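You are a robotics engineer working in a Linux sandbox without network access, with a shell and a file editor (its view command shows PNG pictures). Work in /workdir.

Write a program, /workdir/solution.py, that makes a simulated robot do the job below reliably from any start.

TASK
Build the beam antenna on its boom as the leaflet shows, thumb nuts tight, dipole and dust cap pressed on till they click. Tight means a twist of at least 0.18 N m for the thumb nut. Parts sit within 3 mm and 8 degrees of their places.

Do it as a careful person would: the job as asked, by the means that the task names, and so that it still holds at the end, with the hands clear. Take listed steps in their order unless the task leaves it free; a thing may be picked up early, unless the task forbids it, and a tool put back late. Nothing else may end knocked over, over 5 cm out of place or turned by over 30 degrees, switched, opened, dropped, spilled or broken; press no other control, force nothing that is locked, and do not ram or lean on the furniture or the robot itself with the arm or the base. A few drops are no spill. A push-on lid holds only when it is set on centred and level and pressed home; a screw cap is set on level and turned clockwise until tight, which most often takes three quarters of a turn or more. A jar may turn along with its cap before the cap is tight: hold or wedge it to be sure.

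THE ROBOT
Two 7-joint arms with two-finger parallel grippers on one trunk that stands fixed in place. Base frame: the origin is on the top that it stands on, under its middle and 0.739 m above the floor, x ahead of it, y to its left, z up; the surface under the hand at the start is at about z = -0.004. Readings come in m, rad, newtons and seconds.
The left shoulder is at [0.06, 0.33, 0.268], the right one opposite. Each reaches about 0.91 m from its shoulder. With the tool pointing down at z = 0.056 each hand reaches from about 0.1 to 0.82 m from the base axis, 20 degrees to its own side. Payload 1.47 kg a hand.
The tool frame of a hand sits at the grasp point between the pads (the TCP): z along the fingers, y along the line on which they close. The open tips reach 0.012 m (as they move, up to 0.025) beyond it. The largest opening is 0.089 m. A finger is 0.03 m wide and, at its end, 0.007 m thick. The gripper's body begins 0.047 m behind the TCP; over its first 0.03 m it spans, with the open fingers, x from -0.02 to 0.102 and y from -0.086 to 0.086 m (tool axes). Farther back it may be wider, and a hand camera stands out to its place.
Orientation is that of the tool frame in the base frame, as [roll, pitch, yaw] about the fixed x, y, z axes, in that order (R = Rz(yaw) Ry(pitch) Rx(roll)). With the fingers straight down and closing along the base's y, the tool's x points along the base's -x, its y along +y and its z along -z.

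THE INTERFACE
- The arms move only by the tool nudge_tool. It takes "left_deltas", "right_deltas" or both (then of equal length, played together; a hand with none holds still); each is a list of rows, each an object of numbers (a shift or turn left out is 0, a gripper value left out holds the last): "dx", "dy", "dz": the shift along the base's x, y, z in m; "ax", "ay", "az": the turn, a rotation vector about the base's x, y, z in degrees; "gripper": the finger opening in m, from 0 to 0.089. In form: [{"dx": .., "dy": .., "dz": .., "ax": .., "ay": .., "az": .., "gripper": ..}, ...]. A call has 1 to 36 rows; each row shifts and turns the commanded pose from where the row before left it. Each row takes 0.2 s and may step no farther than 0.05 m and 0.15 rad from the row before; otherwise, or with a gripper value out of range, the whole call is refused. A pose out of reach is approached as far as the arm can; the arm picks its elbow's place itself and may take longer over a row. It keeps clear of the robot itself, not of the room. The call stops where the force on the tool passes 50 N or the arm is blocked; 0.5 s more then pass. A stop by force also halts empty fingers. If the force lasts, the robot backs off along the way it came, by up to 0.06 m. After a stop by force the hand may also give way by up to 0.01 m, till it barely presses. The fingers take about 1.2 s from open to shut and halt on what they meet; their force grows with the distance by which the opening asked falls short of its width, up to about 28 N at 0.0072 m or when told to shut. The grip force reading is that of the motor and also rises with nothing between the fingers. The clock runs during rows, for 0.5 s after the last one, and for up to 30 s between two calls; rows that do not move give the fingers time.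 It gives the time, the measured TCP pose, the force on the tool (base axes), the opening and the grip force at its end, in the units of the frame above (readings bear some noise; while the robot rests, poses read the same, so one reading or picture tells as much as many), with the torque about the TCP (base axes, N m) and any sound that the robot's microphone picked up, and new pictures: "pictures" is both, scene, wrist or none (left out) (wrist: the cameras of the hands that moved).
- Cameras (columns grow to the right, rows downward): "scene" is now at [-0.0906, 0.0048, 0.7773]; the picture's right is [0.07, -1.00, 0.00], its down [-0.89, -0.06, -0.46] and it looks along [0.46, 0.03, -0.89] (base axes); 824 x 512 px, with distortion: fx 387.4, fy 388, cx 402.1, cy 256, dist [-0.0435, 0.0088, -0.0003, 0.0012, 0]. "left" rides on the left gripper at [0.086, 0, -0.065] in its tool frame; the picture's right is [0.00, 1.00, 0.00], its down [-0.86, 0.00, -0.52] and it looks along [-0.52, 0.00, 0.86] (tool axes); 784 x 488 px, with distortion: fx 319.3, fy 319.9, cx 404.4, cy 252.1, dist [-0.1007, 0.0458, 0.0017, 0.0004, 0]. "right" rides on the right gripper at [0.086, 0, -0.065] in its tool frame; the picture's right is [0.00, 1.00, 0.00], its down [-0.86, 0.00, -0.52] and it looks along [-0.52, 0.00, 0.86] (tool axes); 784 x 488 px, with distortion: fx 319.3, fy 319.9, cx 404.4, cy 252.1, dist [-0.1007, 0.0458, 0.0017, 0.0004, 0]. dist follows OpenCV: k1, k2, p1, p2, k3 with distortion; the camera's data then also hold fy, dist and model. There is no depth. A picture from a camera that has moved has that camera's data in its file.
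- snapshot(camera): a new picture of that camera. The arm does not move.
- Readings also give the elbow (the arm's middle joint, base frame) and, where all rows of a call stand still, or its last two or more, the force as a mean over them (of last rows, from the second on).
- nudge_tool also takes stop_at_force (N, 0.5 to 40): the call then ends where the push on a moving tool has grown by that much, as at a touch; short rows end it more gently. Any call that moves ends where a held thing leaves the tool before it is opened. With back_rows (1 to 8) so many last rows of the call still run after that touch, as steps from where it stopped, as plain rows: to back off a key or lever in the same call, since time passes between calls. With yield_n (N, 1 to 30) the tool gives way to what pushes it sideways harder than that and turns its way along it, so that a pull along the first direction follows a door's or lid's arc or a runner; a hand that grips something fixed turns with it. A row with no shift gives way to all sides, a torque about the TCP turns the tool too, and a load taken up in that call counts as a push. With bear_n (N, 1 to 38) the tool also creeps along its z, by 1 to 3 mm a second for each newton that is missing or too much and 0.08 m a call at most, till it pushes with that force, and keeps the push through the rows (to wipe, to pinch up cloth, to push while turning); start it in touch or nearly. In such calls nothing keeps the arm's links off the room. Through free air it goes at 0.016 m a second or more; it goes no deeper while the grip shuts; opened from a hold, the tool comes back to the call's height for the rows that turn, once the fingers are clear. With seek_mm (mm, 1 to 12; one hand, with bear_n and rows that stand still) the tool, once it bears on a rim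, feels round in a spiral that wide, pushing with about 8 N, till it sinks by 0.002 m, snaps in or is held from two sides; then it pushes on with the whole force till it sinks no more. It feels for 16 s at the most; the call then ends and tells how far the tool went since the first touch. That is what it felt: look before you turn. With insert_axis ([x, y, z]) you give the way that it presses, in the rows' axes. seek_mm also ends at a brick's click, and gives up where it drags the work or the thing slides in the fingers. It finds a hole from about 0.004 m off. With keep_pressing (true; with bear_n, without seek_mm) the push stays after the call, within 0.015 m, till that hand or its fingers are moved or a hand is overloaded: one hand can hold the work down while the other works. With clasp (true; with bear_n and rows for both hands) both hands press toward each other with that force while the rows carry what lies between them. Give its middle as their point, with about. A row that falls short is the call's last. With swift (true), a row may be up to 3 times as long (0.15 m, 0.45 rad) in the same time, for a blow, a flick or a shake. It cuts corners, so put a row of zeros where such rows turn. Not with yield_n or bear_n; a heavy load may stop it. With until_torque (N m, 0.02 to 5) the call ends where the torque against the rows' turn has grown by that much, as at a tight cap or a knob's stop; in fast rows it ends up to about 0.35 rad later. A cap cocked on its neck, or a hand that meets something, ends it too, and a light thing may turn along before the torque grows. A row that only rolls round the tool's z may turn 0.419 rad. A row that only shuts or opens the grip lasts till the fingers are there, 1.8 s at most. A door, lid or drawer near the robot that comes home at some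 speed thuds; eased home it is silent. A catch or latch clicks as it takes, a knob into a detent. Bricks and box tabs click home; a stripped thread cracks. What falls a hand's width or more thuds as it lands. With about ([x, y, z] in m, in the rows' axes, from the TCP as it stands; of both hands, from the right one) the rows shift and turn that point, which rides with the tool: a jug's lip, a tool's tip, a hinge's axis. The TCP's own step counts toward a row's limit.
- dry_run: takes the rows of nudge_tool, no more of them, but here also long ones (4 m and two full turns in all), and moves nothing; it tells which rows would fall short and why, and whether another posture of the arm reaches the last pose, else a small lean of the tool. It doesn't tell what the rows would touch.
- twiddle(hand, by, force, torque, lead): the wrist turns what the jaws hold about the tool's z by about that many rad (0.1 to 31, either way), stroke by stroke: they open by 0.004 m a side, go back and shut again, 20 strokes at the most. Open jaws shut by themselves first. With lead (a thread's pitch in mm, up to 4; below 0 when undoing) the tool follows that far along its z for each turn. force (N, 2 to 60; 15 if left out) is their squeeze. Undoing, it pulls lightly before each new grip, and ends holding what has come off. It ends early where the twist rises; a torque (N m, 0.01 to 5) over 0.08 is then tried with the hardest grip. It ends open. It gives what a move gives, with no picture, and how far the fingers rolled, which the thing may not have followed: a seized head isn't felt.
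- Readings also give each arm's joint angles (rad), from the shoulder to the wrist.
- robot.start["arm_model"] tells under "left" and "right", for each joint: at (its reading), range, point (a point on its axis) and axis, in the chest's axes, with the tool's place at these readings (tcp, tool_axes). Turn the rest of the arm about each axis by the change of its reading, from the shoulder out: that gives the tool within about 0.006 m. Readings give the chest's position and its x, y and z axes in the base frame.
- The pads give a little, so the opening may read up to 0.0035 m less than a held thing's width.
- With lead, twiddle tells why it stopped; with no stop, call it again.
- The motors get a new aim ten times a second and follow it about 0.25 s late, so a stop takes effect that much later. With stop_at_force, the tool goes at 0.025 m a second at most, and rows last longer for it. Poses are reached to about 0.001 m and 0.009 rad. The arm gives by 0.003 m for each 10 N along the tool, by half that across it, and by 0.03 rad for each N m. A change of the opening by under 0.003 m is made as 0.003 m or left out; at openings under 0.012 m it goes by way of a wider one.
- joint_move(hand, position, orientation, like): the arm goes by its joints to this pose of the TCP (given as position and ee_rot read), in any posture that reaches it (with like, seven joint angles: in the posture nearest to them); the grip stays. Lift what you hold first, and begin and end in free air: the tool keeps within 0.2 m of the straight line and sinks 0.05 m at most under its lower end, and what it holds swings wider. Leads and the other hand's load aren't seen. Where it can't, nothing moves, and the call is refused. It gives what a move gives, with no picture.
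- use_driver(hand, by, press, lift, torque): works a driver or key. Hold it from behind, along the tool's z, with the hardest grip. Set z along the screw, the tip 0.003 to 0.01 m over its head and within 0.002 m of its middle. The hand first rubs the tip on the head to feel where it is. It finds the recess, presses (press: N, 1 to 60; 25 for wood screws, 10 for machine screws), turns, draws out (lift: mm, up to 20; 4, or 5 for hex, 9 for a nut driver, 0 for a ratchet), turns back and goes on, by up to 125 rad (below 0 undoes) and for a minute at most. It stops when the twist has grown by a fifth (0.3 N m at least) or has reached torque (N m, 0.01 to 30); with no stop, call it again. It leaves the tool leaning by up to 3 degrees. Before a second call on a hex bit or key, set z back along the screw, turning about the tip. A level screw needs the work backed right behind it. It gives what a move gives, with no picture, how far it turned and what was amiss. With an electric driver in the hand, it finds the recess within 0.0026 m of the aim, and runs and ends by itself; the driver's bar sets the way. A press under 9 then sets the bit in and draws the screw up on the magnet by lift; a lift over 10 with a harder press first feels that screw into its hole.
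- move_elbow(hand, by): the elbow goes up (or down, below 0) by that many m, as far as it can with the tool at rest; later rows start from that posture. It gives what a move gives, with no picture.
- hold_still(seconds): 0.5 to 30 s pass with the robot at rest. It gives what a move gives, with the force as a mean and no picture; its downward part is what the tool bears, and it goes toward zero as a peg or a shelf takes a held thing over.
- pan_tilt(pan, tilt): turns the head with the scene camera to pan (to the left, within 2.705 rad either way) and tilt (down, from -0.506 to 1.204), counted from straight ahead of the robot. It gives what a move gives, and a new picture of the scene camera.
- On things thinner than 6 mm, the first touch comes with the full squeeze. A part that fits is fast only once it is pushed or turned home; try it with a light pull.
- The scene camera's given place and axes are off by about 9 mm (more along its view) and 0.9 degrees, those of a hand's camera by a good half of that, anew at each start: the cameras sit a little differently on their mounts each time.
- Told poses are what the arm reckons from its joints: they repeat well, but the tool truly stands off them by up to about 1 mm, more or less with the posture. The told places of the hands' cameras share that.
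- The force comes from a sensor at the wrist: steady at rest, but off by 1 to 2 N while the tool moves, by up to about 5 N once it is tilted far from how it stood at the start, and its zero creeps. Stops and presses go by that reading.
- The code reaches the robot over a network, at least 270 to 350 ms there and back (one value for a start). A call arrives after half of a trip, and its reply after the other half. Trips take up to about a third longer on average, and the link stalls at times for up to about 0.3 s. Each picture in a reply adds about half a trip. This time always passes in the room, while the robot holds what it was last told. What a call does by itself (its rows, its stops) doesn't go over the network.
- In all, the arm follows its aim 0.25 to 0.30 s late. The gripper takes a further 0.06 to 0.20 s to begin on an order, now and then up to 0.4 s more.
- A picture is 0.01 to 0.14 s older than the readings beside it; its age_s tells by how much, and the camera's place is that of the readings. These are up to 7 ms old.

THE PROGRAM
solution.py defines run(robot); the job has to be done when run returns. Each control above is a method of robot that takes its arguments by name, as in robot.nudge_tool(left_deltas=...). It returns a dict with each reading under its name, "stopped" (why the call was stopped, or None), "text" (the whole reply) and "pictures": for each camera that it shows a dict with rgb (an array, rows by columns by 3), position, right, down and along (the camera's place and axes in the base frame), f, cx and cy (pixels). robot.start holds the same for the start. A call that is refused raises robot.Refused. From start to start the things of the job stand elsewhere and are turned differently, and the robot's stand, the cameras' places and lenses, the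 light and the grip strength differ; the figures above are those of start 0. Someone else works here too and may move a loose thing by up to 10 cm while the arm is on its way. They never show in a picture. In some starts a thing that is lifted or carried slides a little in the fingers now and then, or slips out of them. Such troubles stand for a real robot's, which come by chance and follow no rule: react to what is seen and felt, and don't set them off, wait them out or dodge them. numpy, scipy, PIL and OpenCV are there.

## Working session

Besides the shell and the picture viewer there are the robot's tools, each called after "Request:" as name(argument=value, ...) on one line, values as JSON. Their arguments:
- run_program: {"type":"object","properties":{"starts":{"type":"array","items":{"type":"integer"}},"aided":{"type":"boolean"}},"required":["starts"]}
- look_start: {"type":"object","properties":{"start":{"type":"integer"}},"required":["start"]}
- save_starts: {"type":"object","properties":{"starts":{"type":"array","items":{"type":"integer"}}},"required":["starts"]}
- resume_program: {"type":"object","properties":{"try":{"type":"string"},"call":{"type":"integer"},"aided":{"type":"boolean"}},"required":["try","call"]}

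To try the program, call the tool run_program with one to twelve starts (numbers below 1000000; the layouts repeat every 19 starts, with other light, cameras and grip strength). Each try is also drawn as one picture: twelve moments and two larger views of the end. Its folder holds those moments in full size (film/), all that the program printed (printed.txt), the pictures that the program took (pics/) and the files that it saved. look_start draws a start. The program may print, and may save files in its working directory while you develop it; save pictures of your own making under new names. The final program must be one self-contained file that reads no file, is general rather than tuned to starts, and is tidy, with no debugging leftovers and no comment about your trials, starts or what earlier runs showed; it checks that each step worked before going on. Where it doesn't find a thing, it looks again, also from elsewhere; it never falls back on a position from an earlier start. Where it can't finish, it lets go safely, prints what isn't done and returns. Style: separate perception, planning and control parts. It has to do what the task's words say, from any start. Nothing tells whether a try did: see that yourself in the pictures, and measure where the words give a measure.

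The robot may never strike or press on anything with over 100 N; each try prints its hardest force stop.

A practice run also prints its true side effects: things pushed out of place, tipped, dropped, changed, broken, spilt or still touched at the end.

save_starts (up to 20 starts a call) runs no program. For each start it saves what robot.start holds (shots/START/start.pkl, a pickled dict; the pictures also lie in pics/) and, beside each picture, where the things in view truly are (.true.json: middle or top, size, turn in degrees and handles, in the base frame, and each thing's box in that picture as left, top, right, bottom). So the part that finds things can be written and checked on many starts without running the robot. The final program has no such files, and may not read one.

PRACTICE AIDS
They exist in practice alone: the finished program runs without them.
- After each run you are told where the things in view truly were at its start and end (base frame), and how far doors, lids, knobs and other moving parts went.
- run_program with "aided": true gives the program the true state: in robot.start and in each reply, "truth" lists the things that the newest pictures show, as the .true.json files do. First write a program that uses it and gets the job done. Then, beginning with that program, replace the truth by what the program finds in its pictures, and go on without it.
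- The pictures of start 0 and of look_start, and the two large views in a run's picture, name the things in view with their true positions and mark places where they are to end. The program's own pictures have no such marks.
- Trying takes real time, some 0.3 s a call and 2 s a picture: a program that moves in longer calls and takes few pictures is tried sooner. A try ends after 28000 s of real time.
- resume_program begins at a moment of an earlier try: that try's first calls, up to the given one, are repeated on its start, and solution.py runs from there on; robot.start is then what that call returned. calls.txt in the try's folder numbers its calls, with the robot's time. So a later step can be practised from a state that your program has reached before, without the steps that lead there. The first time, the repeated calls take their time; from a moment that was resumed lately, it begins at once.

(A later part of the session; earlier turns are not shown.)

```bash
cd /workdir && sed -n 1,400p src/h_job.py
```

```text
# ======================================================================
# The job
# ======================================================================

class Scout:
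    """Takes the cameras where they are needed, and keeps the bench's record."""

    def __init__(self, link, hands):
        self.link, self.hands = link, hands
        self.bench = None
        self.head_mount = np.eye(4)

    def head_view(self, picture):
        view = View(picture, self.head_mount)
        for hand in self.hands:
            view.cover(*hand.balls())
        return view

    def head_views(self):
        for pan in (0, -0.5, 0.5):
            self.link.call("pan_tilt", pan=pan, tilt=1.08)
            self.link.call("hold_still", seconds=0.5)
            yield self.head_view(self.link.picture("scene"))

    def set_up(self):
        """Finds the boom and the furniture, measures the hand cameras' mounts, and surveys the bench."""
        for view in itertools.chain([self.head_view(self.link.readings["pictures"]["scene"])], self.head_views()):
            boom = find_boom(view)
            if boom is not None:
                break
        else:
            raise Trouble("the boom was not found")
        self.bench = Bench(levelled(boom), [hand.arm.shoulder for hand in self.hands])
        self._find_furniture([view])
        for hand in self.hands:
            hand.bench = self.bench
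        for hand in self.hands:
            hand.other.park()
            close_views = self._calibrate(hand)
            self.bench.frame = self.bench.boom = hand.boom
            level_on_boom(view, hand.boom)
            self._find_furniture([view] + close_views)
            self.sweep(hand)
        self.head_mount = inverse(view.told) @ view.pose

    def _find_furniture(self, views):
        boom = self.bench.boom
        self.bench.leaflet = find_flat(views, LEAFLET, boom @ pose([-0.02, 0.24, 0]), (0.15, 0.15))
        self.bench.board = find_flat(views, BOARD, boom @ pose([0.33, 0.02, 0]), (0.12, 0.12))

    def _calibrate(self, hand):
        """Measures the hand camera's mount and the boom; gives the views that this took."""
        target = apply(self.bench.boom, 0.05 * Z)
        outward = heading(target - hand.arm.shoulder)
        views, tools = [], []
        for around, lean, distance in ((-135, 10, 0.24), (-60, 0, 0.22), (0, 25, 0.26), (60, 5, 0.2), (135, 15, 0.24),
                                       (90, 20, 0.3), (30, 10, 0.3), (-30, 10, 0.3), (-90, 20, 0.3)):
            postures = hand.planner().looks_from(target, hand.camera, outward + around * DEG, lean * DEG, distance)
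            with contextlib.suppress(Trouble):
                hand.travel(postures)
                views.append(hand.view())
                tools.append(hand.pose)
            if len(views) >= 5:
                hand.mount, hand.boom, merit = calibrate(views, tools, hand.opening, self.bench.boom)
                if merit > 1 - 0.05 * len(views):
                    return views
        raise Trouble(f"the {hand.side} camera does not show the boom clearly")

    def look(self, hand, postures):
        hand.travel(postures)
        top = TopView(hand.view(), self.bench)
        self.bench.note(top)
        return top

    def sweep(self, hand, targets=((0.08, -0.14), (0.12, 0.12), (0.4, 0.14), (0.4, -0.12))):
        """Looks over the hand's own half of the bench."""
        side = -np.sign(hand.arm.shoulder[1])
        for x, y in targets:
            with contextlib.suppress(Trouble):
                self.look(hand, hand.planner().overviews(apply(self.bench.frame, [side * x, y, 0]), hand.camera))

    def ready(self, hand):
        hand.other.park()
        if hand.kind is None and hand.opening < WIDE_OPEN - 4 * MM:
            hand.grip(WIDE_OPEN)

    def _searches(self):
        """Looks ever farther afield."""
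        yield
        for view in self.head_views():
            self.bench.note(TopView(view, self.bench))
            yield
        near = (0.05, -0.12), (0.25, 0), (0.05, 0.1)
        far = (0.42, 0.22), (0.45, -0.05), (0.45, -0.3), (0.15, -0.3)
        for targets in (near, far):
            for hand in self.hands:
                self.ready(hand)
                self.sweep(hand, targets)
                yield

    def locate(self, kind):
        """Finds a loose part; gives the hand that is near it, its pose and that hand's views of it."""
        empty = []
        for round_, _ in enumerate(self._searches()):
            for _ in range(4):
                likely = [s for s in self.bench.loose if s.kind is kind and s.votes > 0.8 - 0.11 * round_
                          and not any(s.is_at(kind, place) for place in empty)]
                if not likely:
                    break
                spot = max(likely, key=lambda s: s.votes).place
                hand = min(self.hands, key=lambda h: length(h.arm.shoulder - spot[:3, 3]))
                found = self.examine(hand, kind, spot)
                if found:
                    self._note_rack(spot, found[1])
                    return hand, *found
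                self.bench.loose = [s for s in self.bench.loose if not s.is_at(kind, spot)]
                empty.append(spot)
        raise Trouble(f"no loose {kind.name} was found")

    def _note_rack(self, spot, views):
        around = self.bench.frame @ pose([-0.35, 0, 0], turn(10 * DEG * Z))
        if length(spot[:3, 3] - around[:3, 3]) < 0.3:
            rack, merit = find_rack(views, around)
            if merit > 0.28:
                self.bench.rack = rack

    def examine(self, hand, kind, spot):
        """The pose of the part near a spot, seen from two sides, and those views; None if there is none."""
        self.ready(hand)
        distances = (0.23, 0.28) if kind.long else (0.17, 0.21, 0.26)
        eyes, seen = [], []
        for _ in range(6):
            postures = hand.planner().looks(spot[:3, 3], 0.025, hand.camera, distances, eyes)
            if not postures or len(eyes) > len(seen) + 1:
                break
            top = self.look(hand, postures)
            eyes.append(top.view.eye)
            near = [(length(place[:2, 3] - spot[:2, 3]), suits, place) for place, suits in top.spots(kind)]
            far, suits, place = min(near, key=lambda n: n[0] - 0.1 * n[1], default=(np.inf, 0, None))
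            if far > (0.15 if suits > 0.2 else 0.06):
                continue
            if far > (0.06 if kind.long else 0.025):
                eyes, seen = eyes[-1:] if far < 0.06 else [], []
            spot = place
            if far < 0.06:
                seen.append((top.view, spot[:3, 3]))
            if len(seen) > 1:
                views, points = zip(*seen[-2:])
                middle = meeting_point(views, points, spot[:3, 3])
                place, merit = identify(views, kind, pose(middle, spot[:3, :3]), self.bench)
                least = min(support([view], kind.shape, place) for view in views)
                if merit > max(0.75 - 0.06 * len(seen), 0.48) and least > 0.3:
                    return place, list(views)
        return None

    def look_again(self, hand, kind, place, views):
        """The part's pose with one more view, which must not show that it has gone from where it lay."""
        views.append(hand.view(length(place[:3, 3] - (hand.pose @ hand.camera)[:3, 3])))
        if len(edge_votes(views[-1:], kind.shape, place)) < 25:
            return place
        if best_fit(views[-1:], kind.shape, [place], leeway(1, 1.5), (7, 5, 3, 2))[1] > 0.28:
            return refine(views, kind.shape, place)
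        if hand.other.kind:
            return place
        self.bench.note(TopView(views[-1], self.bench))
        raise Trouble(f"the {kind.name} has been moved")

    def _boom_view(self, hand, view, mask_built):
        parts = [(seat.kind, hand.boom @ seat.place) for seat in self.bench.built if mask_built]
        for kind, place in parts + ([(hand.kind, hand.part)] if hand.kind else []):
            view.blocked |= view.silhouette(kind.shape.pieces, place, 4)
        return view

    def boom_in(self, hand, view, seat):
        """The boom as this close view has it; None if it is no longer where it was."""
        boom, merit = follow_boom([self._boom_view(hand, view, True)], hand.boom, 0)
        shift = step_between(hand.boom @ seat.place, boom @ seat.place)[:3]
        return boom if merit > 0.35 and length(shift) < 2.5 * MM else None

    def find_boom_again(self, hand):
        views = []
        for _ in range(4):
            eyes = [view.eye for view in views]
            hand.travel(hand.planner().looks(apply(hand.boom, 0.13 * Z), 0.01, hand.camera, (0.24, 0.3), eyes))
            views.append(self._boom_view(hand, hand.view(), False))
            boom, merit = follow_boom(views[-3:], hand.boom, 0.12)
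            if len(views) > 1 and merit > 0.4:
                hand.other.boom = boom @ inverse(hand.boom) @ hand.other.boom
                hand.boom = self.bench.boom = boom
                return
        raise Trouble("the boom was not found again")

    def on_seat(self, hand, seat):
        """How far above its seat the part stands, seen from where the hand is; None if it does not show there."""
        place = hand.boom @ seat.place
        guesses = [shifted(place, height * Z) for height in np.arange(0, seat.rest + 3 * MM, 2 * MM)]
        stiffness = leeway((0.2, 0.2, 2), (0.3, 0.3, 2))
        found, merit = best_fit([hand.view()], seat.kind.shape, guesses, stiffness, (6, 4, 3, 2, 2))
        return found[2, 3] - place[2, 3] if merit > 0.3 else None

    def near_seat(self, hand, seat):
        """The pose of a part on or near its seat, seen from two sides, and those views; None if there is none."""
        self.ready(hand)
        place, views = hand.boom @ seat.place, []
        for _ in range(2):
            target = place[:3, 3] + 0.01 * Z
            hand.travel(hand.planner().looks(target, 0, hand.camera, (0.2, 0.25), [view.eye for view in views]))
            views.append(hand.view())
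        guesses = [place @ pose(height * Z, turn(angle * DEG * Z))
                   for height in np.arange(0, seat.entry + MM, 4 * MM) for angle in (0, -6, 6, -15, 15)]
        found, merit = best_fit(views, seat.kind.shape, guesses, leeway((1, 1, 3), 4), (7, 5, 3, 2, 2))
        return (found, views) if merit > 0.3 else None


class Handler:
    """Picks parts up, passes them from hand to hand and lays them down."""

    def __init__(self, scout):
        self.scout, self.bench = scout, scout.bench

    def fetch(self, kind, shunned=None):
        """Finds such a part and picks it up; gives the hand, which is the better placed one unless that is shunned."""
        hand, place, views = self.scout.locate(kind)
        self.bench.forget(kind, place)
        cost, other_cost = self._plan(hand, kind, place)[0], np.inf
        if cost > 2.5 or hand is shunned:
            other_cost = self._plan(hand.other, kind, place, hand.parked_balls())[0]
        hemmed_in = min(cost, other_cost) == np.inf or len(self.bench.failed_grips) > 2
        if hemmed_in or is_awkward(kind, min(cost, other_cost)):
            remedies = (self._slide_out, self._swing_boom)[::1 if hand.setbacks < 3 else -1]
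            if any(remedy(hand, kind, place) for remedy in remedies):
                self.bench.failed_grips = []
                raise Trouble(f"the {kind.name} had to be brought into the open")
        if hemmed_in:
            self.bench.doubt_around(place)
        if other_cost + 5 * (hand.other is shunned) < cost + 5 * (hand is shunned) - 1:
            hand = hand.other
            place, views = self.scout.examine(hand, kind, place) or (place, views)
        self.pick(hand, kind, place, views)
        return hand

    def _within_easy_reach(self, kind, place):
        return any(not is_awkward(kind, self._plan(hand, kind, place, hand.other.parked_balls())[0])
                   for hand in self.scout.hands)

    def _slide_out(self, near_hand, kind, place):
        """Slides a hemmed-in part to within easy reach, from behind or by its top; gives whether there is a way."""
        slides = [shift for shift in free_slides(kind, place, self.bench)
                  if self._within_easy_reach(kind, shifted(place, shift))]
        for on_top, hand, shift in itertools.product((False, True), (near_hand, near_hand.other), slides):
            plan = self._plan_shove(hand, kind, place, shift, on_top)
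            if plan:
                self.bench.expect(kind, place)
                gone = self._shove(hand, *plan, shift, on_top)
                self.bench.forget(kind, place)
                self.bench.expect(kind, shifted(place, gone))
                return True
        return False

    def _swing_boom(self, hand, kind, place):
        """Pushes an end of the boom a little aside, if the part lies under it; gives whether it has done so."""
        along, across, height = apply(inverse(hand.boom), place[:3, 3])
        as_it_stood = length(step_between(self.bench.frame, hand.boom)[3:]) < 3 * DEG
        if not (as_it_stood and 0.11 < abs(along) < 0.21 and abs(across) < 0.035 and height < 0.03):
            return False
        way = -np.sign(across) * hand.boom[:3, 1]
        beside = apply(hand.boom, [np.sign(along) * 0.194, 0, 0.053 + tip_reach(0)]) - 0.032 * way
        tools = [pose(beside, tool_axes(-Z, closing)) for closing in (way, -way)]
        planner = hand.planner(0, hand.other.parked_balls())
        for _, i, posture in planner.ranked(tools, [0, 0], MM):
            start = planner.backed_off(posture, 0.08 * Z, MM)
            if start is not None:
                self.bench.expect(kind, place)
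                self._shove(hand, tools[i], start, 0.052 * way, force=18)
                self.scout.find_boom_again(hand)
                return True
        return False

    @staticmethod
    def _plan_shove(hand, kind, place, shift, on_top):
        """The tool's pose before it slides the part by the shift, and the posture to start from; or None."""
        planner, room = hand.planner(0, hand.other.parked_balls()), 0.5 * MM
        tools, costs = shoving_poses(kind, place, unit(shift), on_top)
        for _, i, posture in planner.ranked(tools, costs, room)[:40]:
            back = -0.06 * tools[i][:3, 2]
            start, end = planner.backed_off(posture, back, room), planner.backed_off(posture, shift, room)
            if start is not None and end is not None and planner.backed_off(end, back, room) is not None:
                return tools[i], start
        return None

    @staticmethod
    def _shove(hand, tool, start, shift, on_top=False, force=5):
        """Pushes with the shut fingers from the tool's pose on, and comes back out; gives the way pushed."""
        hand.other.park()
        hand.grip(0)
        hand.travel([start])
        way_in = hand.offset(tool)[0]
        hand.approach(tool)
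        if on_top:
            hand.touch_down(6 * MM)
        goal = shifted(hand.pose, shift)
        for _ in range(4):
            if not hand.move(goal, 3 * MM, stop_at_force=force)["stopped"]:
                break
        gone = -hand.offset(tool)[0]
        hand.shift(-3 * MM * unit(shift) * (not on_top))
        hand.shift(-way_in, 5 * MM, stop_at_force=8)
        return gone

    @staticmethod
    def _plan(hand, kind, place, other_balls=None):
        """The cost of the best grip; and that grip, the opening before it and the posture to start from, or None."""
        down, found = -place[2, :3], []
        options = grips(kind, down) + (makeshift_grips(kind, down) if kind.long else [])
        for (spare, extra), width in itertools.product(((16, 0), (10, 1)), {grip.width for grip in options}):
            some = [grip for grip in options if grip.width == width]
            planner = hand.planner(width + spare * MM, other_balls)
            costs = [grip.cost + extra + hand.bench.distrust(place @ grip.tool) for grip in some]
            ranked = planner.ranked([place @ grip.tool for grip in some], costs, 1.2 * MM)
            found += [(cost, some[i], width + spare * MM, posture, planner) for cost, i, posture in ranked[:20]]
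        for cost, grip, opening, posture, planner in sorted(found, key=lambda f: f[0]):
            start = planner.backed_off(posture, -0.05 * (place @ grip.tool)[:3, 2], 1.2 * MM)
            if start is not None:
                return cost, (grip, opening, start)
        return np.inf, None

    def pick(self, hand, kind, place, views):
        self.bench.forget(kind, place)
        try:
            _, plan = self._plan(hand, kind, place)
            if plan is None:
                raise Trouble(f"no grip on the {kind.name} is in reach")
            above = self._take(hand, kind, place, views, *plan)
        except Trouble:
            self.bench.expect(kind, place)
            raise
        hand.shift(4 * MM * Z)
        aside = hand.planner().sidestep(hand.offset(above)[0])
        if aside.any():
            hand.shift(aside, 5 * MM, stop_at_force=6)
        hand.move(shifted(above, aside), 5 * MM, stop_at_force=8)
        self.inspect(hand)

    def _take(self, hand, kind, place, views, grip, opening, start):
        """Goes in from the start posture and shuts the jaws on the part; gives the pose that it came from."""
        self.bench.failed_grips.append(place @ grip.tool)
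        hand.grip(opening)
        hand.travel([start])
        above = hand.pose
        try:
            place = self.scout.look_again(hand, kind, place, views)
            if hand.move(place @ grip.tool, 5 * MM, stop_at_force=4)["stopped"]:
                raise Trouble(f"the hand met something beside the {kind.name}")
            hand.settle(place @ grip.tool)
            if length(hand.offset(place @ grip.tool)[0]) > 3 * MM:
                raise Trouble(f"the hand does not get to the {kind.name}")
            place = self.scout.look_again(hand, kind, place, views)
            if length(hand.offset(place @ grip.tool)[0]) > 1.5 * MM:
                hand.settle(place @ grip.tool)
            held = squared(inverse(hand.pose) @ place, grip)
            hand.grip(grip.width - 10 * MM)
            if abs(hand.opening - grip.width) > 2.5 * MM:
                hand.grip(opening)
                raise Trouble(f"the fingers missed the {kind.name}")
        except Trouble:
            hand.move(above)
            raise
        hand.kind, hand.held, hand.width, hand.makeshift = kind, held, grip.width, grip.makeshift
        self.bench.failed_grips = []
        return above

    @staticmethod
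    def inspect(hand, least=0.0):
        """Finds how the part now sits in the hand, which has to show at least so clearly; gives the view."""
        view = hand.view()
        if hand.has_lost_part():
            raise Trouble(f"the {hand.kind.name} slipped out of the fingers")
        if not hand.holds_by_end():
            hand.held, merit = find_in_hand(view, hand.kind.shape, hand.pose, hand.held)
            if merit < least:
                raise Trouble(f"the {hand.kind.name} has shifted in the fingers")
        return view

    @staticmethod
    def _plan_meeting(giver):
        """The giver's posture, and the other hand's grip, its opening before it and its posture to start from."""
        taker = giver.other
        options = taking_grips(giver.kind, giver.held, giver.width)
        opening = options[0].width + 20 * MM
        toward = heading(taker.arm.shoulder - giver.arm.shoulder)
        chosen, taking, giving, costs = zip(*meetings(options, giver.held, giver.boom, toward))
        alone = taker.planner(opening, giver.parked_balls())
        taker_costs = {i: cost for cost, i, _ in reversed(alone.ranked(taking, costs, 0.02))}
        both = [(cost + taker_costs[i] - costs[i], i, posture)
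                for cost, i, posture in giver.planner().ranked(giving, costs, 0.02) if i in taker_costs]
        for _, i, posture in sorted(both, key=lambda b: b[0])[:40]:
            planner = taker.planner(opening, giver.balls(posture, with_fingers=False))
            for _, _, there in planner.ranked([taking[i]], [0], 0.02):
```

```bash
cd /workdir && sed -n 400,750p src/h_job.py
```

```text
            for _, _, there in planner.ranked([taking[i]], [0], 0.02):
                start = planner.backed_off(there, -0.06 * taking[i][:3, 2], 0.02)
                if start is not None:
                    return posture, chosen[i], opening, start
        raise Trouble("the hands cannot meet")

    def pass_on(self, giver):
        """Lets the other hand take the part from another side; gives that hand."""
        taker = giver.other
        taker.park()
        posture, *plan = self._plan_meeting(giver)
        giver.travel([posture])
        self.inspect(giver)
        self._take(taker, giver.kind, giver.part, [], *plan)
        giver.release(giver.width + 14 * MM)
        giver.shift(giver.pose[:3, :3] @ [0.02, 0, -0.06], 0.01)
        giver.park()
        self.inspect(taker)
        return taker

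    def put_down(self, hand, for_other=False):
        """Lays the held part on a free spot of the bench, as nearly upright as the grip allows."""
        kind, opening = hand.kind, hand.width + 10 * MM
        near = hand.arm.shoulder * [1, 0 if for_other else 0.4, 0] + 0.2 * X
        options = laying_poses(kind, hand.held, opening, self.bench, near)
        planner = hand.planner(opening)
        tools = [place @ inverse(hand.held) for place, _ in options]
        for _, i, posture in planner.ranked(tools, [cost for _, cost in options], 3 * MM)[:40] if options else ():
            start = planner.backed_off(posture, 0.05 * Z, 3 * MM)
            if start is not None:
                break
        else:
            raise Trouble(f"there is no place to lay the {kind.name} down")
        hand.travel([start])
        hand.move(shifted(tools[i], 6 * MM * Z), 3 * MM, stop_at_force=4)
        hand.move(shifted(tools[i], -8 * MM * Z), MM, stop_at_force=3)
        hand.release(opening)
        hand.shift(-0.02 * tools[i][:3, 2] + 0.03 * Z, 0.01)
        self.bench.expect(kind, options[i][0])


class Fitter:
    """Sets held parts on the boom and makes them fast."""

    def __init__(self, scout, handler):
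        self.scout, self.handler, self.link = scout, handler, scout.link

    @staticmethod
    def _stances(hand, tools, opening, rise):
        """Ranked postures from which the tool can go straight down to one of the poses."""
        planner = hand.planner(opening)
        ranked = planner.ranked(tools, np.zeros(len(tools)), -0.5 * MM)[:6]
        starts = [planner.backed_off(posture, rise * Z, -MM) for _, _, posture in ranked]
        return [start for start in starts if start is not None]

    def stances(self, hand, seat):
        """Postures from which the part, as it is held, can be lowered onto its seat."""
        places = seat.kind.alikes(seat.place)
        tools = [shifted(hand.boom @ place @ inverse(hand.held), seat.rest * Z) for place in places]
        return self._stances(hand, tools, hand.width + 4 * MM, seat.entry - seat.rest + 0.03)

    def _measure_anew(self, hand):
        hand.shift(0.04 * Z)
        self.scout.find_boom_again(hand)

    def _present(self, hand, seat, stances):
        """Brings the held part just short of its mate; gives the seat's height."""
        hand.travel(stances)
        place = min(seat.kind.alikes(seat.place), key=lambda p: length(step_between(hand.boom @ p, hand.part)[3:]))
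        hand.approach(shifted(hand.boom @ place @ inverse(hand.held), (seat.entry + 16 * MM) * Z))
        seen = self.scout.boom_in(hand, self.handler.inspect(hand, 0.15), seat)
        if seen is None:
            self._measure_anew(hand)
            raise Trouble("the boom has been moved")
        goal = stepped(hand.boom, step_between(hand.boom, seen) / 2) @ place
        hand.approach(shifted(goal @ inverse(hand.held), (seat.entry + 4 * MM) * Z))
        return goal[2, 3]

    @staticmethod
    def _dab(hand, free, floor):
        """Goes down until the part bears or is at the floor's height; gives the push and the way gone."""
        push, sunk = np.zeros(3), 0
        while push[2] < 3.5 and hand.part[2, 3] > floor:
            push, sunk = hand.feel(-2 * MM * Z) - free, sunk + 2 * MM
            if hand.has_lost_part() or sunk > 0.03:
                raise Trouble(f"the {hand.kind.name} does not go down")
        return push, sunk

    @staticmethod
    def _held_back(hand, free, way):
        """Goes up by the way, unless a light pull shows that the part has caught; gives whether it has."""
        return any((hand.feel(2 * MM * Z) - free)[2] < -3.2 for _ in range(round(way / (2 * MM))))

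    def _find_hole(self, hand, seat, height, free):
        """Dabs the part on its mate, here and there, until it sinks in; gives the push on it.

        A nut is turned a little at each dab, and counts as in only once its thread has caught.
        """
        start, aim, threaded = hand.pose, np.zeros(2), seat.kind is NUTS
        search = HoleSearch(hand.part[:3, 3] - (start @ hand.camera)[:3, 3])
        outward = unit((start[:3, 3] - hand.arm.shoulder) * [1, 1, 0])
        floor = height + seat.entry - (8 if threaded else 4.5) * MM
        for _ in range(20):
            push, sunk = self._dab(hand, free, floor)
            if hand.part[2, 3] <= floor and not threaded:
                return push
            at = hand.pose[:2, 3] - start[:2, 3]
            if threaded:
                hand.spin_part(-22 * DEG)
            if self._held_back(hand, free, max(sunk, 6 * MM)):
                return self._dab(hand, free, floor)[0]
            if threaded:
                hand.spin_part(22 * DEG)
            search.missed(aim, at, push + 0.3 * push[2] * outward)
            before, aim = aim, search.next_aim()
            hand.feel(np.r_[aim - before, 0])
        self._measure_anew(hand)
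        raise Trouble(f"the {seat.name} does not find its mate")

    def set_on(self, hand, seat, stances):
        """Lowers the held part onto its mate until it bears, and lets go; a push fit is first pressed in the grip."""
        height = self._present(hand, seat, stances)
        free = hand.feel()
        self.link.sounds = ""
        push = self._find_hole(hand, seat, height, free)
        if seat.kind is not NUTS:
            push = self._lower(hand, free, push, height + seat.deepest)
            if hand.part[2, 3] > height + seat.rest + 4 * MM:
                raise Trouble(f"the {seat.name} does not go down")
        if seat.kind in PUSH_FITS:
            push = self._press(hand, free, push, 36 if seat.kind.long else 26, hand.pose[2, 3] - 2 * MM)
        self._relax(hand, free, push)
        hand.release(hand.width + 12 * MM)

    @staticmethod
    def _lower(hand, free, push, floor):
        """Lets the part down along its mate until it bears or is at the floor's height; gives the push on it."""
        hand.ease(free, push)
        if hand.part[2, 3] > floor + 8 * MM:
            hand.shift((floor + 4 * MM - hand.part[2, 3]) * Z, 2 * MM, stop_at_force=6)
        push = hand.ease(free, hand.feel() - free)
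        for _ in range(12):
            if push[2] > 3 or hand.part[2, 3] < floor:
                break
            step = MM if hand.part[2, 3] < floor + MM else 2 * MM
            push = hand.ease(free, hand.feel(-step * Z) - free, 3)
        return push

    def clicked(self):
        """Whether the part has been heard to go home more often than to come off."""
        heard = self.link.sounds.count
        return heard("snap") + heard("click") > heard("pop")

    def _press(self, hand, free, push, most, floor):
        """Presses harder and harder until there is a click, the push is at its most or the tool at the floor."""
        for _ in range(25):
            if self.clicked() or push[2] > most or hand.pose[2, 3] < floor:
                break
            push = hand.feel(-2 * MM * Z) - free
            push = hand.ease(free, push, 3.5 + 0.1 * push[2])
        return push

    @staticmethod
    def _relax(hand, free, push):
        for _ in range(14):
            if push[2] < 4:
                break
            push = hand.ease(free, hand.feel((2 if push[2] > 8 else 1) * MM * Z) - free, 4)

    def _go_over(self, hand, seat, tips, opening, rise):
        """Sets the empty hand upright over a seat, with the finger tips this far above the part's place."""
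        reach = tip_reach(min(opening, 0.03)) + tips
        now = hand.pose
        upright = pose(apply(hand.boom @ seat.place, reach * Z), align(now[:3, 2], -Z) @ now[:3, :3])
        shift, twist = hand.offset(upright)
        if length(shift[:2]) > 5 * MM or length(twist) > 5 * DEG or abs(hand.opening - opening) > 5 * MM:
            hand.shift(-0.04 * now[:3, 2], 0.01)
            hand.grip(opening)
            tools = [pose(upright[:3, 3], downward(azimuth * DEG)) for azimuth in range(0, 360, 30)]
            hand.travel(self._stances(hand, tools, opening, rise))
            upright = pose(upright[:3, 3], levelled(hand.pose)[:3, :3])
        if length(hand.offset(upright)[0]) > 3 * MM:
            hand.approach(upright)
        hand.settle(upright)

    def press_home(self, hand, seat):
        """Presses on the part's top with the shut fingers until it clicks."""
        top = seat.kind.shape.corners[:, 2].max()
        self._go_over(hand, seat, top + seat.rest + 5 * MM, 0, 0.02)
        free = hand.feel()
        push = self._press(hand, free, np.zeros(3), 42, hand.pose[2, 3] - seat.rest - 9 * MM)
        self._relax(hand, free, push)
        hand.shift(0.01 * Z)
        hand.grip(0.05)

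    def screw_down(self, hand, seat):
        """Turns a nut down its stud until the twist is well over what counts as tight."""
        torque = 0.26
        for _ in range(7):
            height = self.scout.on_seat(hand, seat)
            if height is None:
                raise Trouble(f"the {seat.name} does not show on its stud")
            self._go_over(hand, seat, max(height, 0) + NUTS.tips + MM, 38 * MM, 0.03)
            stopped = self.link.call("twiddle", hand=hand.side, by=31, force=15, torque=torque, lead=1.0)["stopped"]
            if stopped and "torque asked" in stopped:
                return
            if stopped:
                torque = max(torque - 0.02, 0.21)
        raise Trouble(f"the {seat.name} does not get tight")

    def fasten(self, hand, seat):
        if seat.kind is NUTS:
            self.screw_down(hand, seat)
        elif seat.kind in PUSH_FITS and not self.clicked():
            self.press_home(hand, seat)
        hand.shift(-0.045 * hand.pose[:3, 2], 0.01)
        if seat.kind in PUSH_FITS and not self.clicked():
            raise Trouble(f"the {seat.name} did not click")


class Job:
    """Goes through the leaflet's steps, and tries each again where something has gone wrong."""

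    def __init__(self, robot):
        self.link = Link(robot)
        self.hands = left, right = Hand(self.link, "left"), Hand(self.link, "right")
        left.other, right.other = right, left
        self.scout = Scout(self.link, self.hands)
        self.handler = self.fitter = None

    def set_up(self):
        self.scout.set_up()
        self.handler = Handler(self.scout)
        self.fitter = Fitter(self.scout, self.handler)

    def _holder(self):
        return next((hand for hand in self.hands if hand.kind), None)

    def _hold_ready(self, seat):
        """Gets the part into a hand that can set it on its seat; gives that hand and its postures for it."""
        shunned = None
        for _ in range(7):
            hand = self._holder() or self.handler.fetch(seat.kind, shunned)
            if hand.makeshift:
                self.handler.put_down(hand)
                continue
            while hand.holds_by_end() or hand.holds_from_below():
                hand = self.handler.pass_on(hand)
            stances = hand.holds_well() and self.fitter.stances(hand, seat)
            if stances:
                return hand, stances
            if hand.holds_well(8 * DEG):
                shunned = hand
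            self.handler.put_down(hand, for_other=hand is shunned)
        raise Trouble(f"the {seat.kind.name} cannot be brought upright to its seat")

    def _sits(self, hand, seat, slack):
        """Whether the part stands at most so far over its seat. One that sits askew is picked up again."""
        height = self.scout.on_seat(hand, seat)
        if height is not None and height < slack:
            return True
        found = self.scout.near_seat(hand, seat)
        if found is None:
            return False
        off = step_between(hand.boom @ seat.place, found[0])
        if off[2] < slack and length(off[3:5 if seat.kind.spins == 0 else 6]) < 7 * DEG:
            return True
        if seat.kind is not NUTS:
            self.handler.pick(hand, seat.kind, *found)
        return False

    def build(self, seat):
        setter, mishaps, troubles = None, 0, []
        for attempt in range(16):
            for hand in self.hands:
                hand.setbacks = attempt
            try:
                if mishaps >= 2 and self._holder():
                    mishaps = 0
                    self.handler.put_down(self._holder())
                    setter = None
                if setter is None or self._holder() or not self._sits(setter, seat, seat.entry + 2 * MM):
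                    setter, stances = self._hold_ready(seat)
                    self.fitter.set_on(setter, seat, stances)
                self.fitter.fasten(setter, seat)
                if self._sits(setter, seat, 2.5 * MM):
                    self.scout.bench.built.append(seat)
                    return
            except Trouble as trouble:
                self._recover()
                troubles.append(str(trouble))
                if troubles.count(troubles[-1]) > 5:
                    raise
                print(f"{trouble}; trying again")
                mishaps = mishaps + 1 if self._holder() else 0
        raise Trouble(f"the {seat.name} could not be fitted")

    def _note_loss(self, hand):
        """If the hand has lost its part, notes where that may have fallen."""
        if hand.has_lost_part():
            self.scout.bench.expect(hand.kind, pose([*hand.part[:2, 3], self.scout.bench.level + 0.01]))
            hand.release(hand.width + 8 * MM)

    def _recover(self):
        """Takes the hands off whatever they are near."""
        self.link.call("hold_still", seconds=1)
        for hand in self.hands:
            self._note_loss(hand)
            hand.shift(hand.planner().retreat(), 4 * MM, stop_at_force=8)
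            self._note_loss(hand)

    def _let_go(self, hand):
        """Lays the held part down; where no free spot is in reach, on whatever is under the parked hand."""
        for attempt in range(3):
            hand.setbacks = attempt
            with contextlib.suppress(Trouble):
                self._recover()
                if hand.kind:
                    self.handler.put_down(hand)
                return
        hand.park()
        hand.shift((self.scout.bench.level - hand.pose[2, 3]) * Z, 0.01, stop_at_force=3)
        hand.release(hand.width + 10 * MM)
        hand.shift(0.05 * Z)

    def finish(self):
        """Lays down what is still held, and takes the hands away from the work."""
        for hand in self.hands:
            with contextlib.suppress(Trouble):
                if hand.kind:
                    self._let_go(hand)
            with contextlib.suppress(Trouble):
                hand.park()


def run(robot):
    job = Job(robot)
    left_to_do = list(SEATS)
    try:
        job.set_up()
        for seat in SEATS:
            job.build(seat)
            left_to_do.remove(seat)
    except Exception as trouble:  # Whatever ends the job, the hands still have to let go and clear off.
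        print(f"Stopped: {trouble}.")
    if job.scout.bench:
        job.finish()
    print("Not done: " + ", ".join(seat.name for seat in left_to_do) if left_to_do else "The antenna is built.")
```

```bash
cd /workdir && cat src/g_control.py src/b_skinds.py; cat dev/t_long2.py; cat dev/build.sh; cat dev/x_201r.py
```

```text
# ======================================================================
# Control
# ======================================================================

WIDE_OPEN = 0.089


class Trouble(Exception):
    """A step did not work out; it may be tried again."""


class Link:
    """The line to the robot, which keeps its newest readings and the sounds that it has heard."""

    def __init__(self, robot):
        self.robot, self.readings, self.sounds = robot, dict(robot.start), ""

    def call(self, name, **arguments):
        try:
            reply = getattr(self.robot, name)(**arguments)
        except self.robot.Refused as refusal:
            raise Trouble(f"{name} was refused: {refusal}") from refusal
        self.readings.update(reply)
        self.sounds += str(reply.get("heard", ""))
        return reply

    def picture(self, camera):
        return self.call("snapshot", camera=camera)["pictures"][camera]


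class Hand:
    """One arm with its gripper and camera."""

    def __init__(self, link, side):
        self.link, self.side = link, side
        self.arm = Arm(link.readings["arm_model"][side], np.array(link.readings["chest position"]))
        self.told_camera = inverse(self.pose) @ View(link.readings["pictures"][side]).told
        self.mount = np.eye(4)
        self.other = self.bench = self.boom = None
        self.kind = self.held = self.width = None
        self.makeshift = False
        self.setbacks = 0
        self.trail = []

    def read(self, name):
        return np.array(self.link.readings[f"{self.side}_{name}"], float)

    @property
    def pose(self):
        return pose(self.read("position"), Rotation.from_euler("xyz", self.read("ee_rot")).as_matrix())

    @property
    def posture(self):
        return self.read("joint angles")

    @property
    def opening(self):
        return float(self.read("opening"))

    @property
    def camera(self):
        return self.told_camera @ self.mount

    @property
    def part(self):
        """Where the held part is."""
        return self.pose @ self.held

    def has_lost_part(self):
        return self.kind is not None and self.opening < max(self.width - 5 * MM, 0.3 * self.width)

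    def holds_by_end(self):
        """Whether the jaws lie on the flat faces of a long part."""
        return self.kind.long and abs(self.held[1, 2]) > 0.5

    def holds_from_below(self):
        return angle_between(self.held[:3, 2], -Z) > FROM_BELOW

    def holds_well(self, lean=38 * DEG):
        """Whether the part is held from above, with at most this lean, and by more than its rim."""
        top = self.kind.shape.pieces[0][:, 2].max()
        depth = tip_reach(self.width) - apply(self.held, top * Z)[2]
        return angle_between(self.held[:3, 2], -Z) < lean and depth > 0.4 * (top - self.kind.tips)

    def load_balls(self):
        if self.kind is None:
            return np.zeros((0, 4))
        points = apply(self.held, self.kind.shape.samples)
        return np.c_[points, np.zeros(len(points))]

    def balls(self, posture=None, with_fingers=True):
        on_tool = hand_balls(self.opening)
        on_tool = np.r_[on_tool, self.load_balls()] if with_fingers else on_tool[:-FINGER_BALLS]
        middles, radii, _ = self.arm.balls(self.posture if posture is None else posture, on_tool)
        return middles[0], radii

    def planner(self, opening=None, other_balls=None):
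        """For the hand as it is, or for the empty hand with that opening."""
        load = self.load_balls()[:None if opening is None else 0]
        return Planner(self.arm, self.bench, self.posture, self.opening if opening is None else opening,
                       load, other_balls or self.other.balls(), self.setbacks)

    def view(self, depth=np.inf):
        """A picture from the resting hand, with the robot's own parts up to that depth marked as covered."""
        self.link.call("hold_still", seconds=0.5)
        view = View(self.link.picture(self.side), self.mount)
        fingers = [corners * MM for corners, _ in finger_pieces(self.opening)]
        view.blocked = view.silhouette(fingers, self.pose, 4)
        middles, radii = self.balls()
        view.cover(middles[:18], radii[:18])
        middles, radii = self.other.balls()
        view.cover(middles, radii * (length(middles - view.eye) < depth))
        return view

    def nudge(self, rows, **options):
        return self.link.call("nudge_tool", **{self.side + "_deltas": rows}, **options)

    @staticmethod
    def rows(shift, twist=np.zeros(3), step=0.02):
        count = int(min(32, max(1, np.ceil(length(shift) / step), np.ceil(length(twist) / 0.1))))
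        values = np.r_[shift, np.asarray(twist) / DEG] / count
        return [dict(zip(("dx", "dy", "dz", "ax", "ay", "az"), values.tolist()))] * count

    def offset(self, goal):
        now = self.pose
        return goal[:3, 3] - now[:3, 3], turn_vector(goal[:3, :3] @ now[:3, :3].T)

    def move(self, goal, step=0.02, **options):
        """Straight to a pose of the tool."""
        return self.nudge(self.rows(*self.offset(goal), step), **options)

    def shift(self, by, step=0.02, **options):
        return self.nudge(self.rows(by, step=step), **options)

    def spin_part(self, angle):
        """Turns the held part about its own upright axis."""
        self.nudge(self.rows(np.zeros(3), angle * Z), about=(self.part - self.pose)[:3, 3].tolist())

    def settle(self, goal):
        """To a nearby pose, as closely as the arm's steps of a millimetre and half a degree allow."""
        for _ in range(4):
            shift, twist = self.offset(goal)
            if np.abs(shift).max() < 0.62 * MM and np.abs(twist).max() < 0.4 * DEG:
                return
            self.nudge(self.rows(np.round(shift / MM) * MM, np.round(2 * twist / DEG) * DEG / 2, 0.01) + [{}] * 2)

    def feel(self, shift=np.zeros(3)):
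        """Makes a small slow shift and gives the force on the tool at rest after it."""
        self.nudge(self.rows(shift, step=2 * MM) + [{}] * 2)
        return self.read("mean force")

    def touch_down(self, depth):
        """Sinks by at most this depth, until the tool bears lightly."""
        free = self.feel()
        for _ in range(round(depth / MM)):
            if (self.feel(-MM * Z) - free)[2] > 3:
                return

    def ease(self, free, push, allowed=2.5):
        """Gives way to a sideways push; free is the force reading out of touch. Gives the push that is left."""
        for _ in range(3):
            if length(push[:2]) < allowed:
                break
            push = self.feel(np.round(0.9 * unit(push * [1, 1, 0])) * MM) - free
        return push

    def approach(self, goal):
        """Straight to a pose, giving up at a touch."""
        stopped = self.move(goal, 5 * MM, stop_at_force=6)["stopped"]
        if stopped:
            raise Trouble(f"the {self.side} hand stopped: {stopped}")
        self.settle(goal)

    def grip(self, opening):
        return self.nudge([{"gripper": float(np.clip(opening, 0, WIDE_OPEN))}])

    def release(self, opening):
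        if self.grip(opening)["stopped"]:
            self.grip(opening)
        self.kind = self.held = self.width = None

    def travel(self, goals):
        """By the joints to the first of these postures that has a clear way, if need be back the way the arm came."""
        tries = [(room, self.trail[-6:]) for room in (0.025, 0.014, 0.006, 0.07)] + [(0.004, self.trail[::2])]
        for (room, trail), goal in itertools.product(tries, goals[:3]):
            if np.abs(goal - self.posture).max() < 0.003:
                return
            way = self.planner().way(goal, room, trail)
            if way is not None and all(self._joint_move(posture) for posture in way):
                return
        raise Trouble(f"the {self.side} arm has no clear way")

    def _joint_move(self, posture, splits=2):
        """Whether the arm got there; a move that is refused is tried again in halves."""
        tool, before = self.arm.tools(posture)[0], self.posture
        try:
            reply = self.link.call("joint_move", hand=self.side, position=tool[:3, 3].tolist(), like=posture.tolist(),
                                   orientation=Rotation.from_matrix(tool[:3, :3]).as_euler("xyz").tolist())
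        except Trouble:
            halves = (before + posture) / 2, posture
            return splits > 0 and all(self._joint_move(half, splits - 1) for half in halves)
        self.trail = self.trail[-38:] + [before, posture]
        if reply["stopped"]:
            raise Trouble(f"the {self.side} arm stopped: {reply['stopped']}")
        return True

    def parked(self):
        """A posture out to the arm's own side, clear of the work."""
        return np.array([np.sign(self.arm.shoulder[1]) * self.arm.axes[0, 2] * 0.9, -0.7, 0, 2.4, 0, 1.44, 0])

    def parked_balls(self):
        return self.balls(self.parked())

    def park(self):
        if np.abs(self.parked() - self.posture)[:6].max() > 0.15:
            self.travel([np.r_[self.parked()[:6], np.clip(self.posture[6], -1.5, 1.5)]])


class Kind:
    """A sort of part.

    jaws lists the part's axes along which it can be gripped, each with its width;
    tips is the height of the finger tips over the part's origin in a grip from above;
    rests are the ways it can lie; spins is how many turns about z look the same (0: all);
    ends are the width and thickness of a long part's ends, and how far past their middle tips reach from the edge;
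    bounds are the ranges of boxes that hold the part between them.
    """

    def __init__(self, name, shape, colour, jaws, tips, rests, spins, ends=None, bounds=None):
        self.name, self.shape, self.colour, self.spins, self.ends = name, shape, colour, spins, ends
        self.jaws = [(side * axis, width * MM) for axis, width in jaws for side in (1, -1)]
        self.tips = tips * MM
        self.rests = [turn(np.multiply(rest, DEG)) for rest in rests]
        self.bounds = bounds or [np.c_[shape.corners.min(0), shape.corners.max(0)] / MM]
        self.long = shape.radius > 0.05

    def alikes(self, place):
        """The poses that cannot be told from this one."""
        count = self.spins or 24
        return [place @ pose(axes=turn(2 * np.pi * i / count * Z)) for i in range(count)]


def round_jaws(width):
    return [(bearing(a * DEG), width) for a in range(0, 180, 15)]


SADDLES = Kind("saddle", SADDLE, "black", [(X, 24), (Y, 30)], -1.5,
               [(0, 0, 0), (0, 90, 0), (90, 0, 0), (180, 0, 0), (18, 0, 0)], 2)
NUTS = Kind("thumb nut", NUT, "brass", round_jaws(26), -4, [(0, 0, 0), (180, 0, 0), (35, 0, 0), (90, 0, 0)], 0)
CAPS = Kind("dust cap", CAP, "orange", round_jaws(21), -3.5, [(0, 0, 0), (180, 0, 0), (30, 0, 0), (90, 0, 0)], 0)
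DIPOLES = Kind("dipole", DIPOLE, "white", [(X, 30)], -6.5,
               [(0, a, 0) for a in (0, 90, -90, 40, -40, 135, -135, 180)], 2, (25, 4, 11),
               [((-15, 15), (-85, 85), (-11, 9.5)), ((-7, 7), (-7, 7), (-19, 19))])
ELEMENTS = [Kind(colour + " element", element_shape(colour), colour, [(X, 12)], -2.5,
                 [(0, 0, 0), (0, 90, 0)], 2, (12, 8, 3)) for colour in ELEMENT_LENGTHS]
PUSH_FITS = DIPOLES, CAPS
from t_long import *
class Sim:
    """kinematic stand-in for the robot"""
    class Refused(Exception): pass
    def __init__(s,j): s.j=j; s.worst=9; s.log=[]
    def put(s,h,q):
        t=h.arm.tools(q)[0]; return {h.side+'_joint angles':q,h.side+'_position':t[:3,3],h.side+'_ee_rot':Rotation.from_matrix(t[:3,:3]).as_euler('xyz'),'stopped':None,'text':'',h.side+'_force':[0,0,0],h.side+'_mean force':[0,0,0]}
    def hand(s,side): return s.j.hands[side=='right']
    def joint_move(s,hand,like,**k): return s.put(s.hand(hand),np.array(like))
    def hold_still(s,**k): return {'stopped':None,'text':''}
    def nudge_tool(s,left_deltas=None,right_deltas=None,**k):
        h=s.hand('left' if left_deltas else 'right'); q=h.posture; t=h.arm.tools(q)[0]; out={}
        for r in left_deltas or right_deltas:
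            t=pose(t[:3,3]+[r.get(a,0) for a in('dx','dy','dz')],turn(np.array([r.get(a,0) for a in('ax','ay','az')])*DEG)@t[:3,:3]); q=h.arm.solve(t,q,6)[0][0]
            if 'gripper' in r: out[h.side+'_opening']=max(r['gripper'],s.width) if r['gripper']<h.opening else r['gripper']
            if h.kind: s.worst=min(s.worst,box_distance(h.bench.boom_boxes()+h.bench.leaflet_boxes(),apply(t@h.held,h.kind.shape.samples)).min())
        return {**s.put(h,q),**out}
def full(j,kind,p):
    H=j.handler; R=j.link.robot=Sim(j)
    for h in j.hands: j.link.readings.update(R.put(h,h.parked())); h.trail=[]
    plans=[(*H._plan(h,kind,p),h) for h in j.hands]; c,plan,h=min(plans,key=lambda x:x[0])
    if is_awkward(kind,c): return outcome(j,kind,p)
    R.width=plan[0].width; j.scout.look_again=lambda hand,kind,place,views: place; H.inspect=lambda *a:None
    tag='%s %.1f'%('makeshift' if plan[0].makeshift else 'grip',c)
    try:
        H.pick(h,kind,p,[]); tag+=' picked'
        if plan[0].makeshift or not h.holds_by_end(): H.put_down(h)
        else: h.park()
    except Trouble as e: return tag+' TROUBLE %s worst %.1f'%(e,R.worst/MM)
    return tag+(' HIT %.1f'%(R.worst/MM) if R.worst<-1.5*MM else ' ok')
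if __name__=='__main__':
    for i,(n,j,kind,p,k,pitch) in enumerate(cases(int(sys.argv[1]),int(sys.argv[2]))):
        if len(sys.argv)>3 and str(i) not in sys.argv[3:]: continue
        t=time.time(); r=full(j,kind,p); b=j.scout.bench
        print(sys.argv[1],i,n,k,(apply(inverse(b.boom),p[:3,3])/MM).round(),'yaw %.0f'%(wrap(2*(heading(p[:3,1])-heading(b.boom[:3,1])))/2/DEG),'pitch',pitch,'up %.1f'%p[2,2],r,'%.0fs'%(time.time()-t),flush=True)
#!/bin/bash
# build.sh [final | experiment-file]
cd /workdir
if [ "$1" = final ]; then cat src/*.py > solution.py; else
{ echo "import os; os.environ['OMP_NUM_THREADS']=os.environ['OPENBLAS_NUM_THREADS']='1'"; cat src/*.py; sed -e '/^exec(HOOKS)/{r dev/hooks.py' -e 'd}' dev/debug.py; [ -n "$1" ] && cat dev/$1.py; } > solution.py; fi
python -m py_compile solution.py && rm -rf __pycache__ && wc -l solution.py
def experiment(robot):
    st=dict(pickle.load(open('/workdir/shots/201/start.pkl','rb')))
    say(list(robot.start), list(robot.start['pictures']))
    class F: start=st; Refused=robot.Refused
    j=Job(F); j.link.robot=robot
    j.link.call('hold_still',seconds=0.5)
    j.link.readings['pictures']=st['pictures']
    j.set_up(); j.scout.bench.built+=SEATS[:2]
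    for s in SEATS[2:4]: j.build(s)
    j.finish()
```

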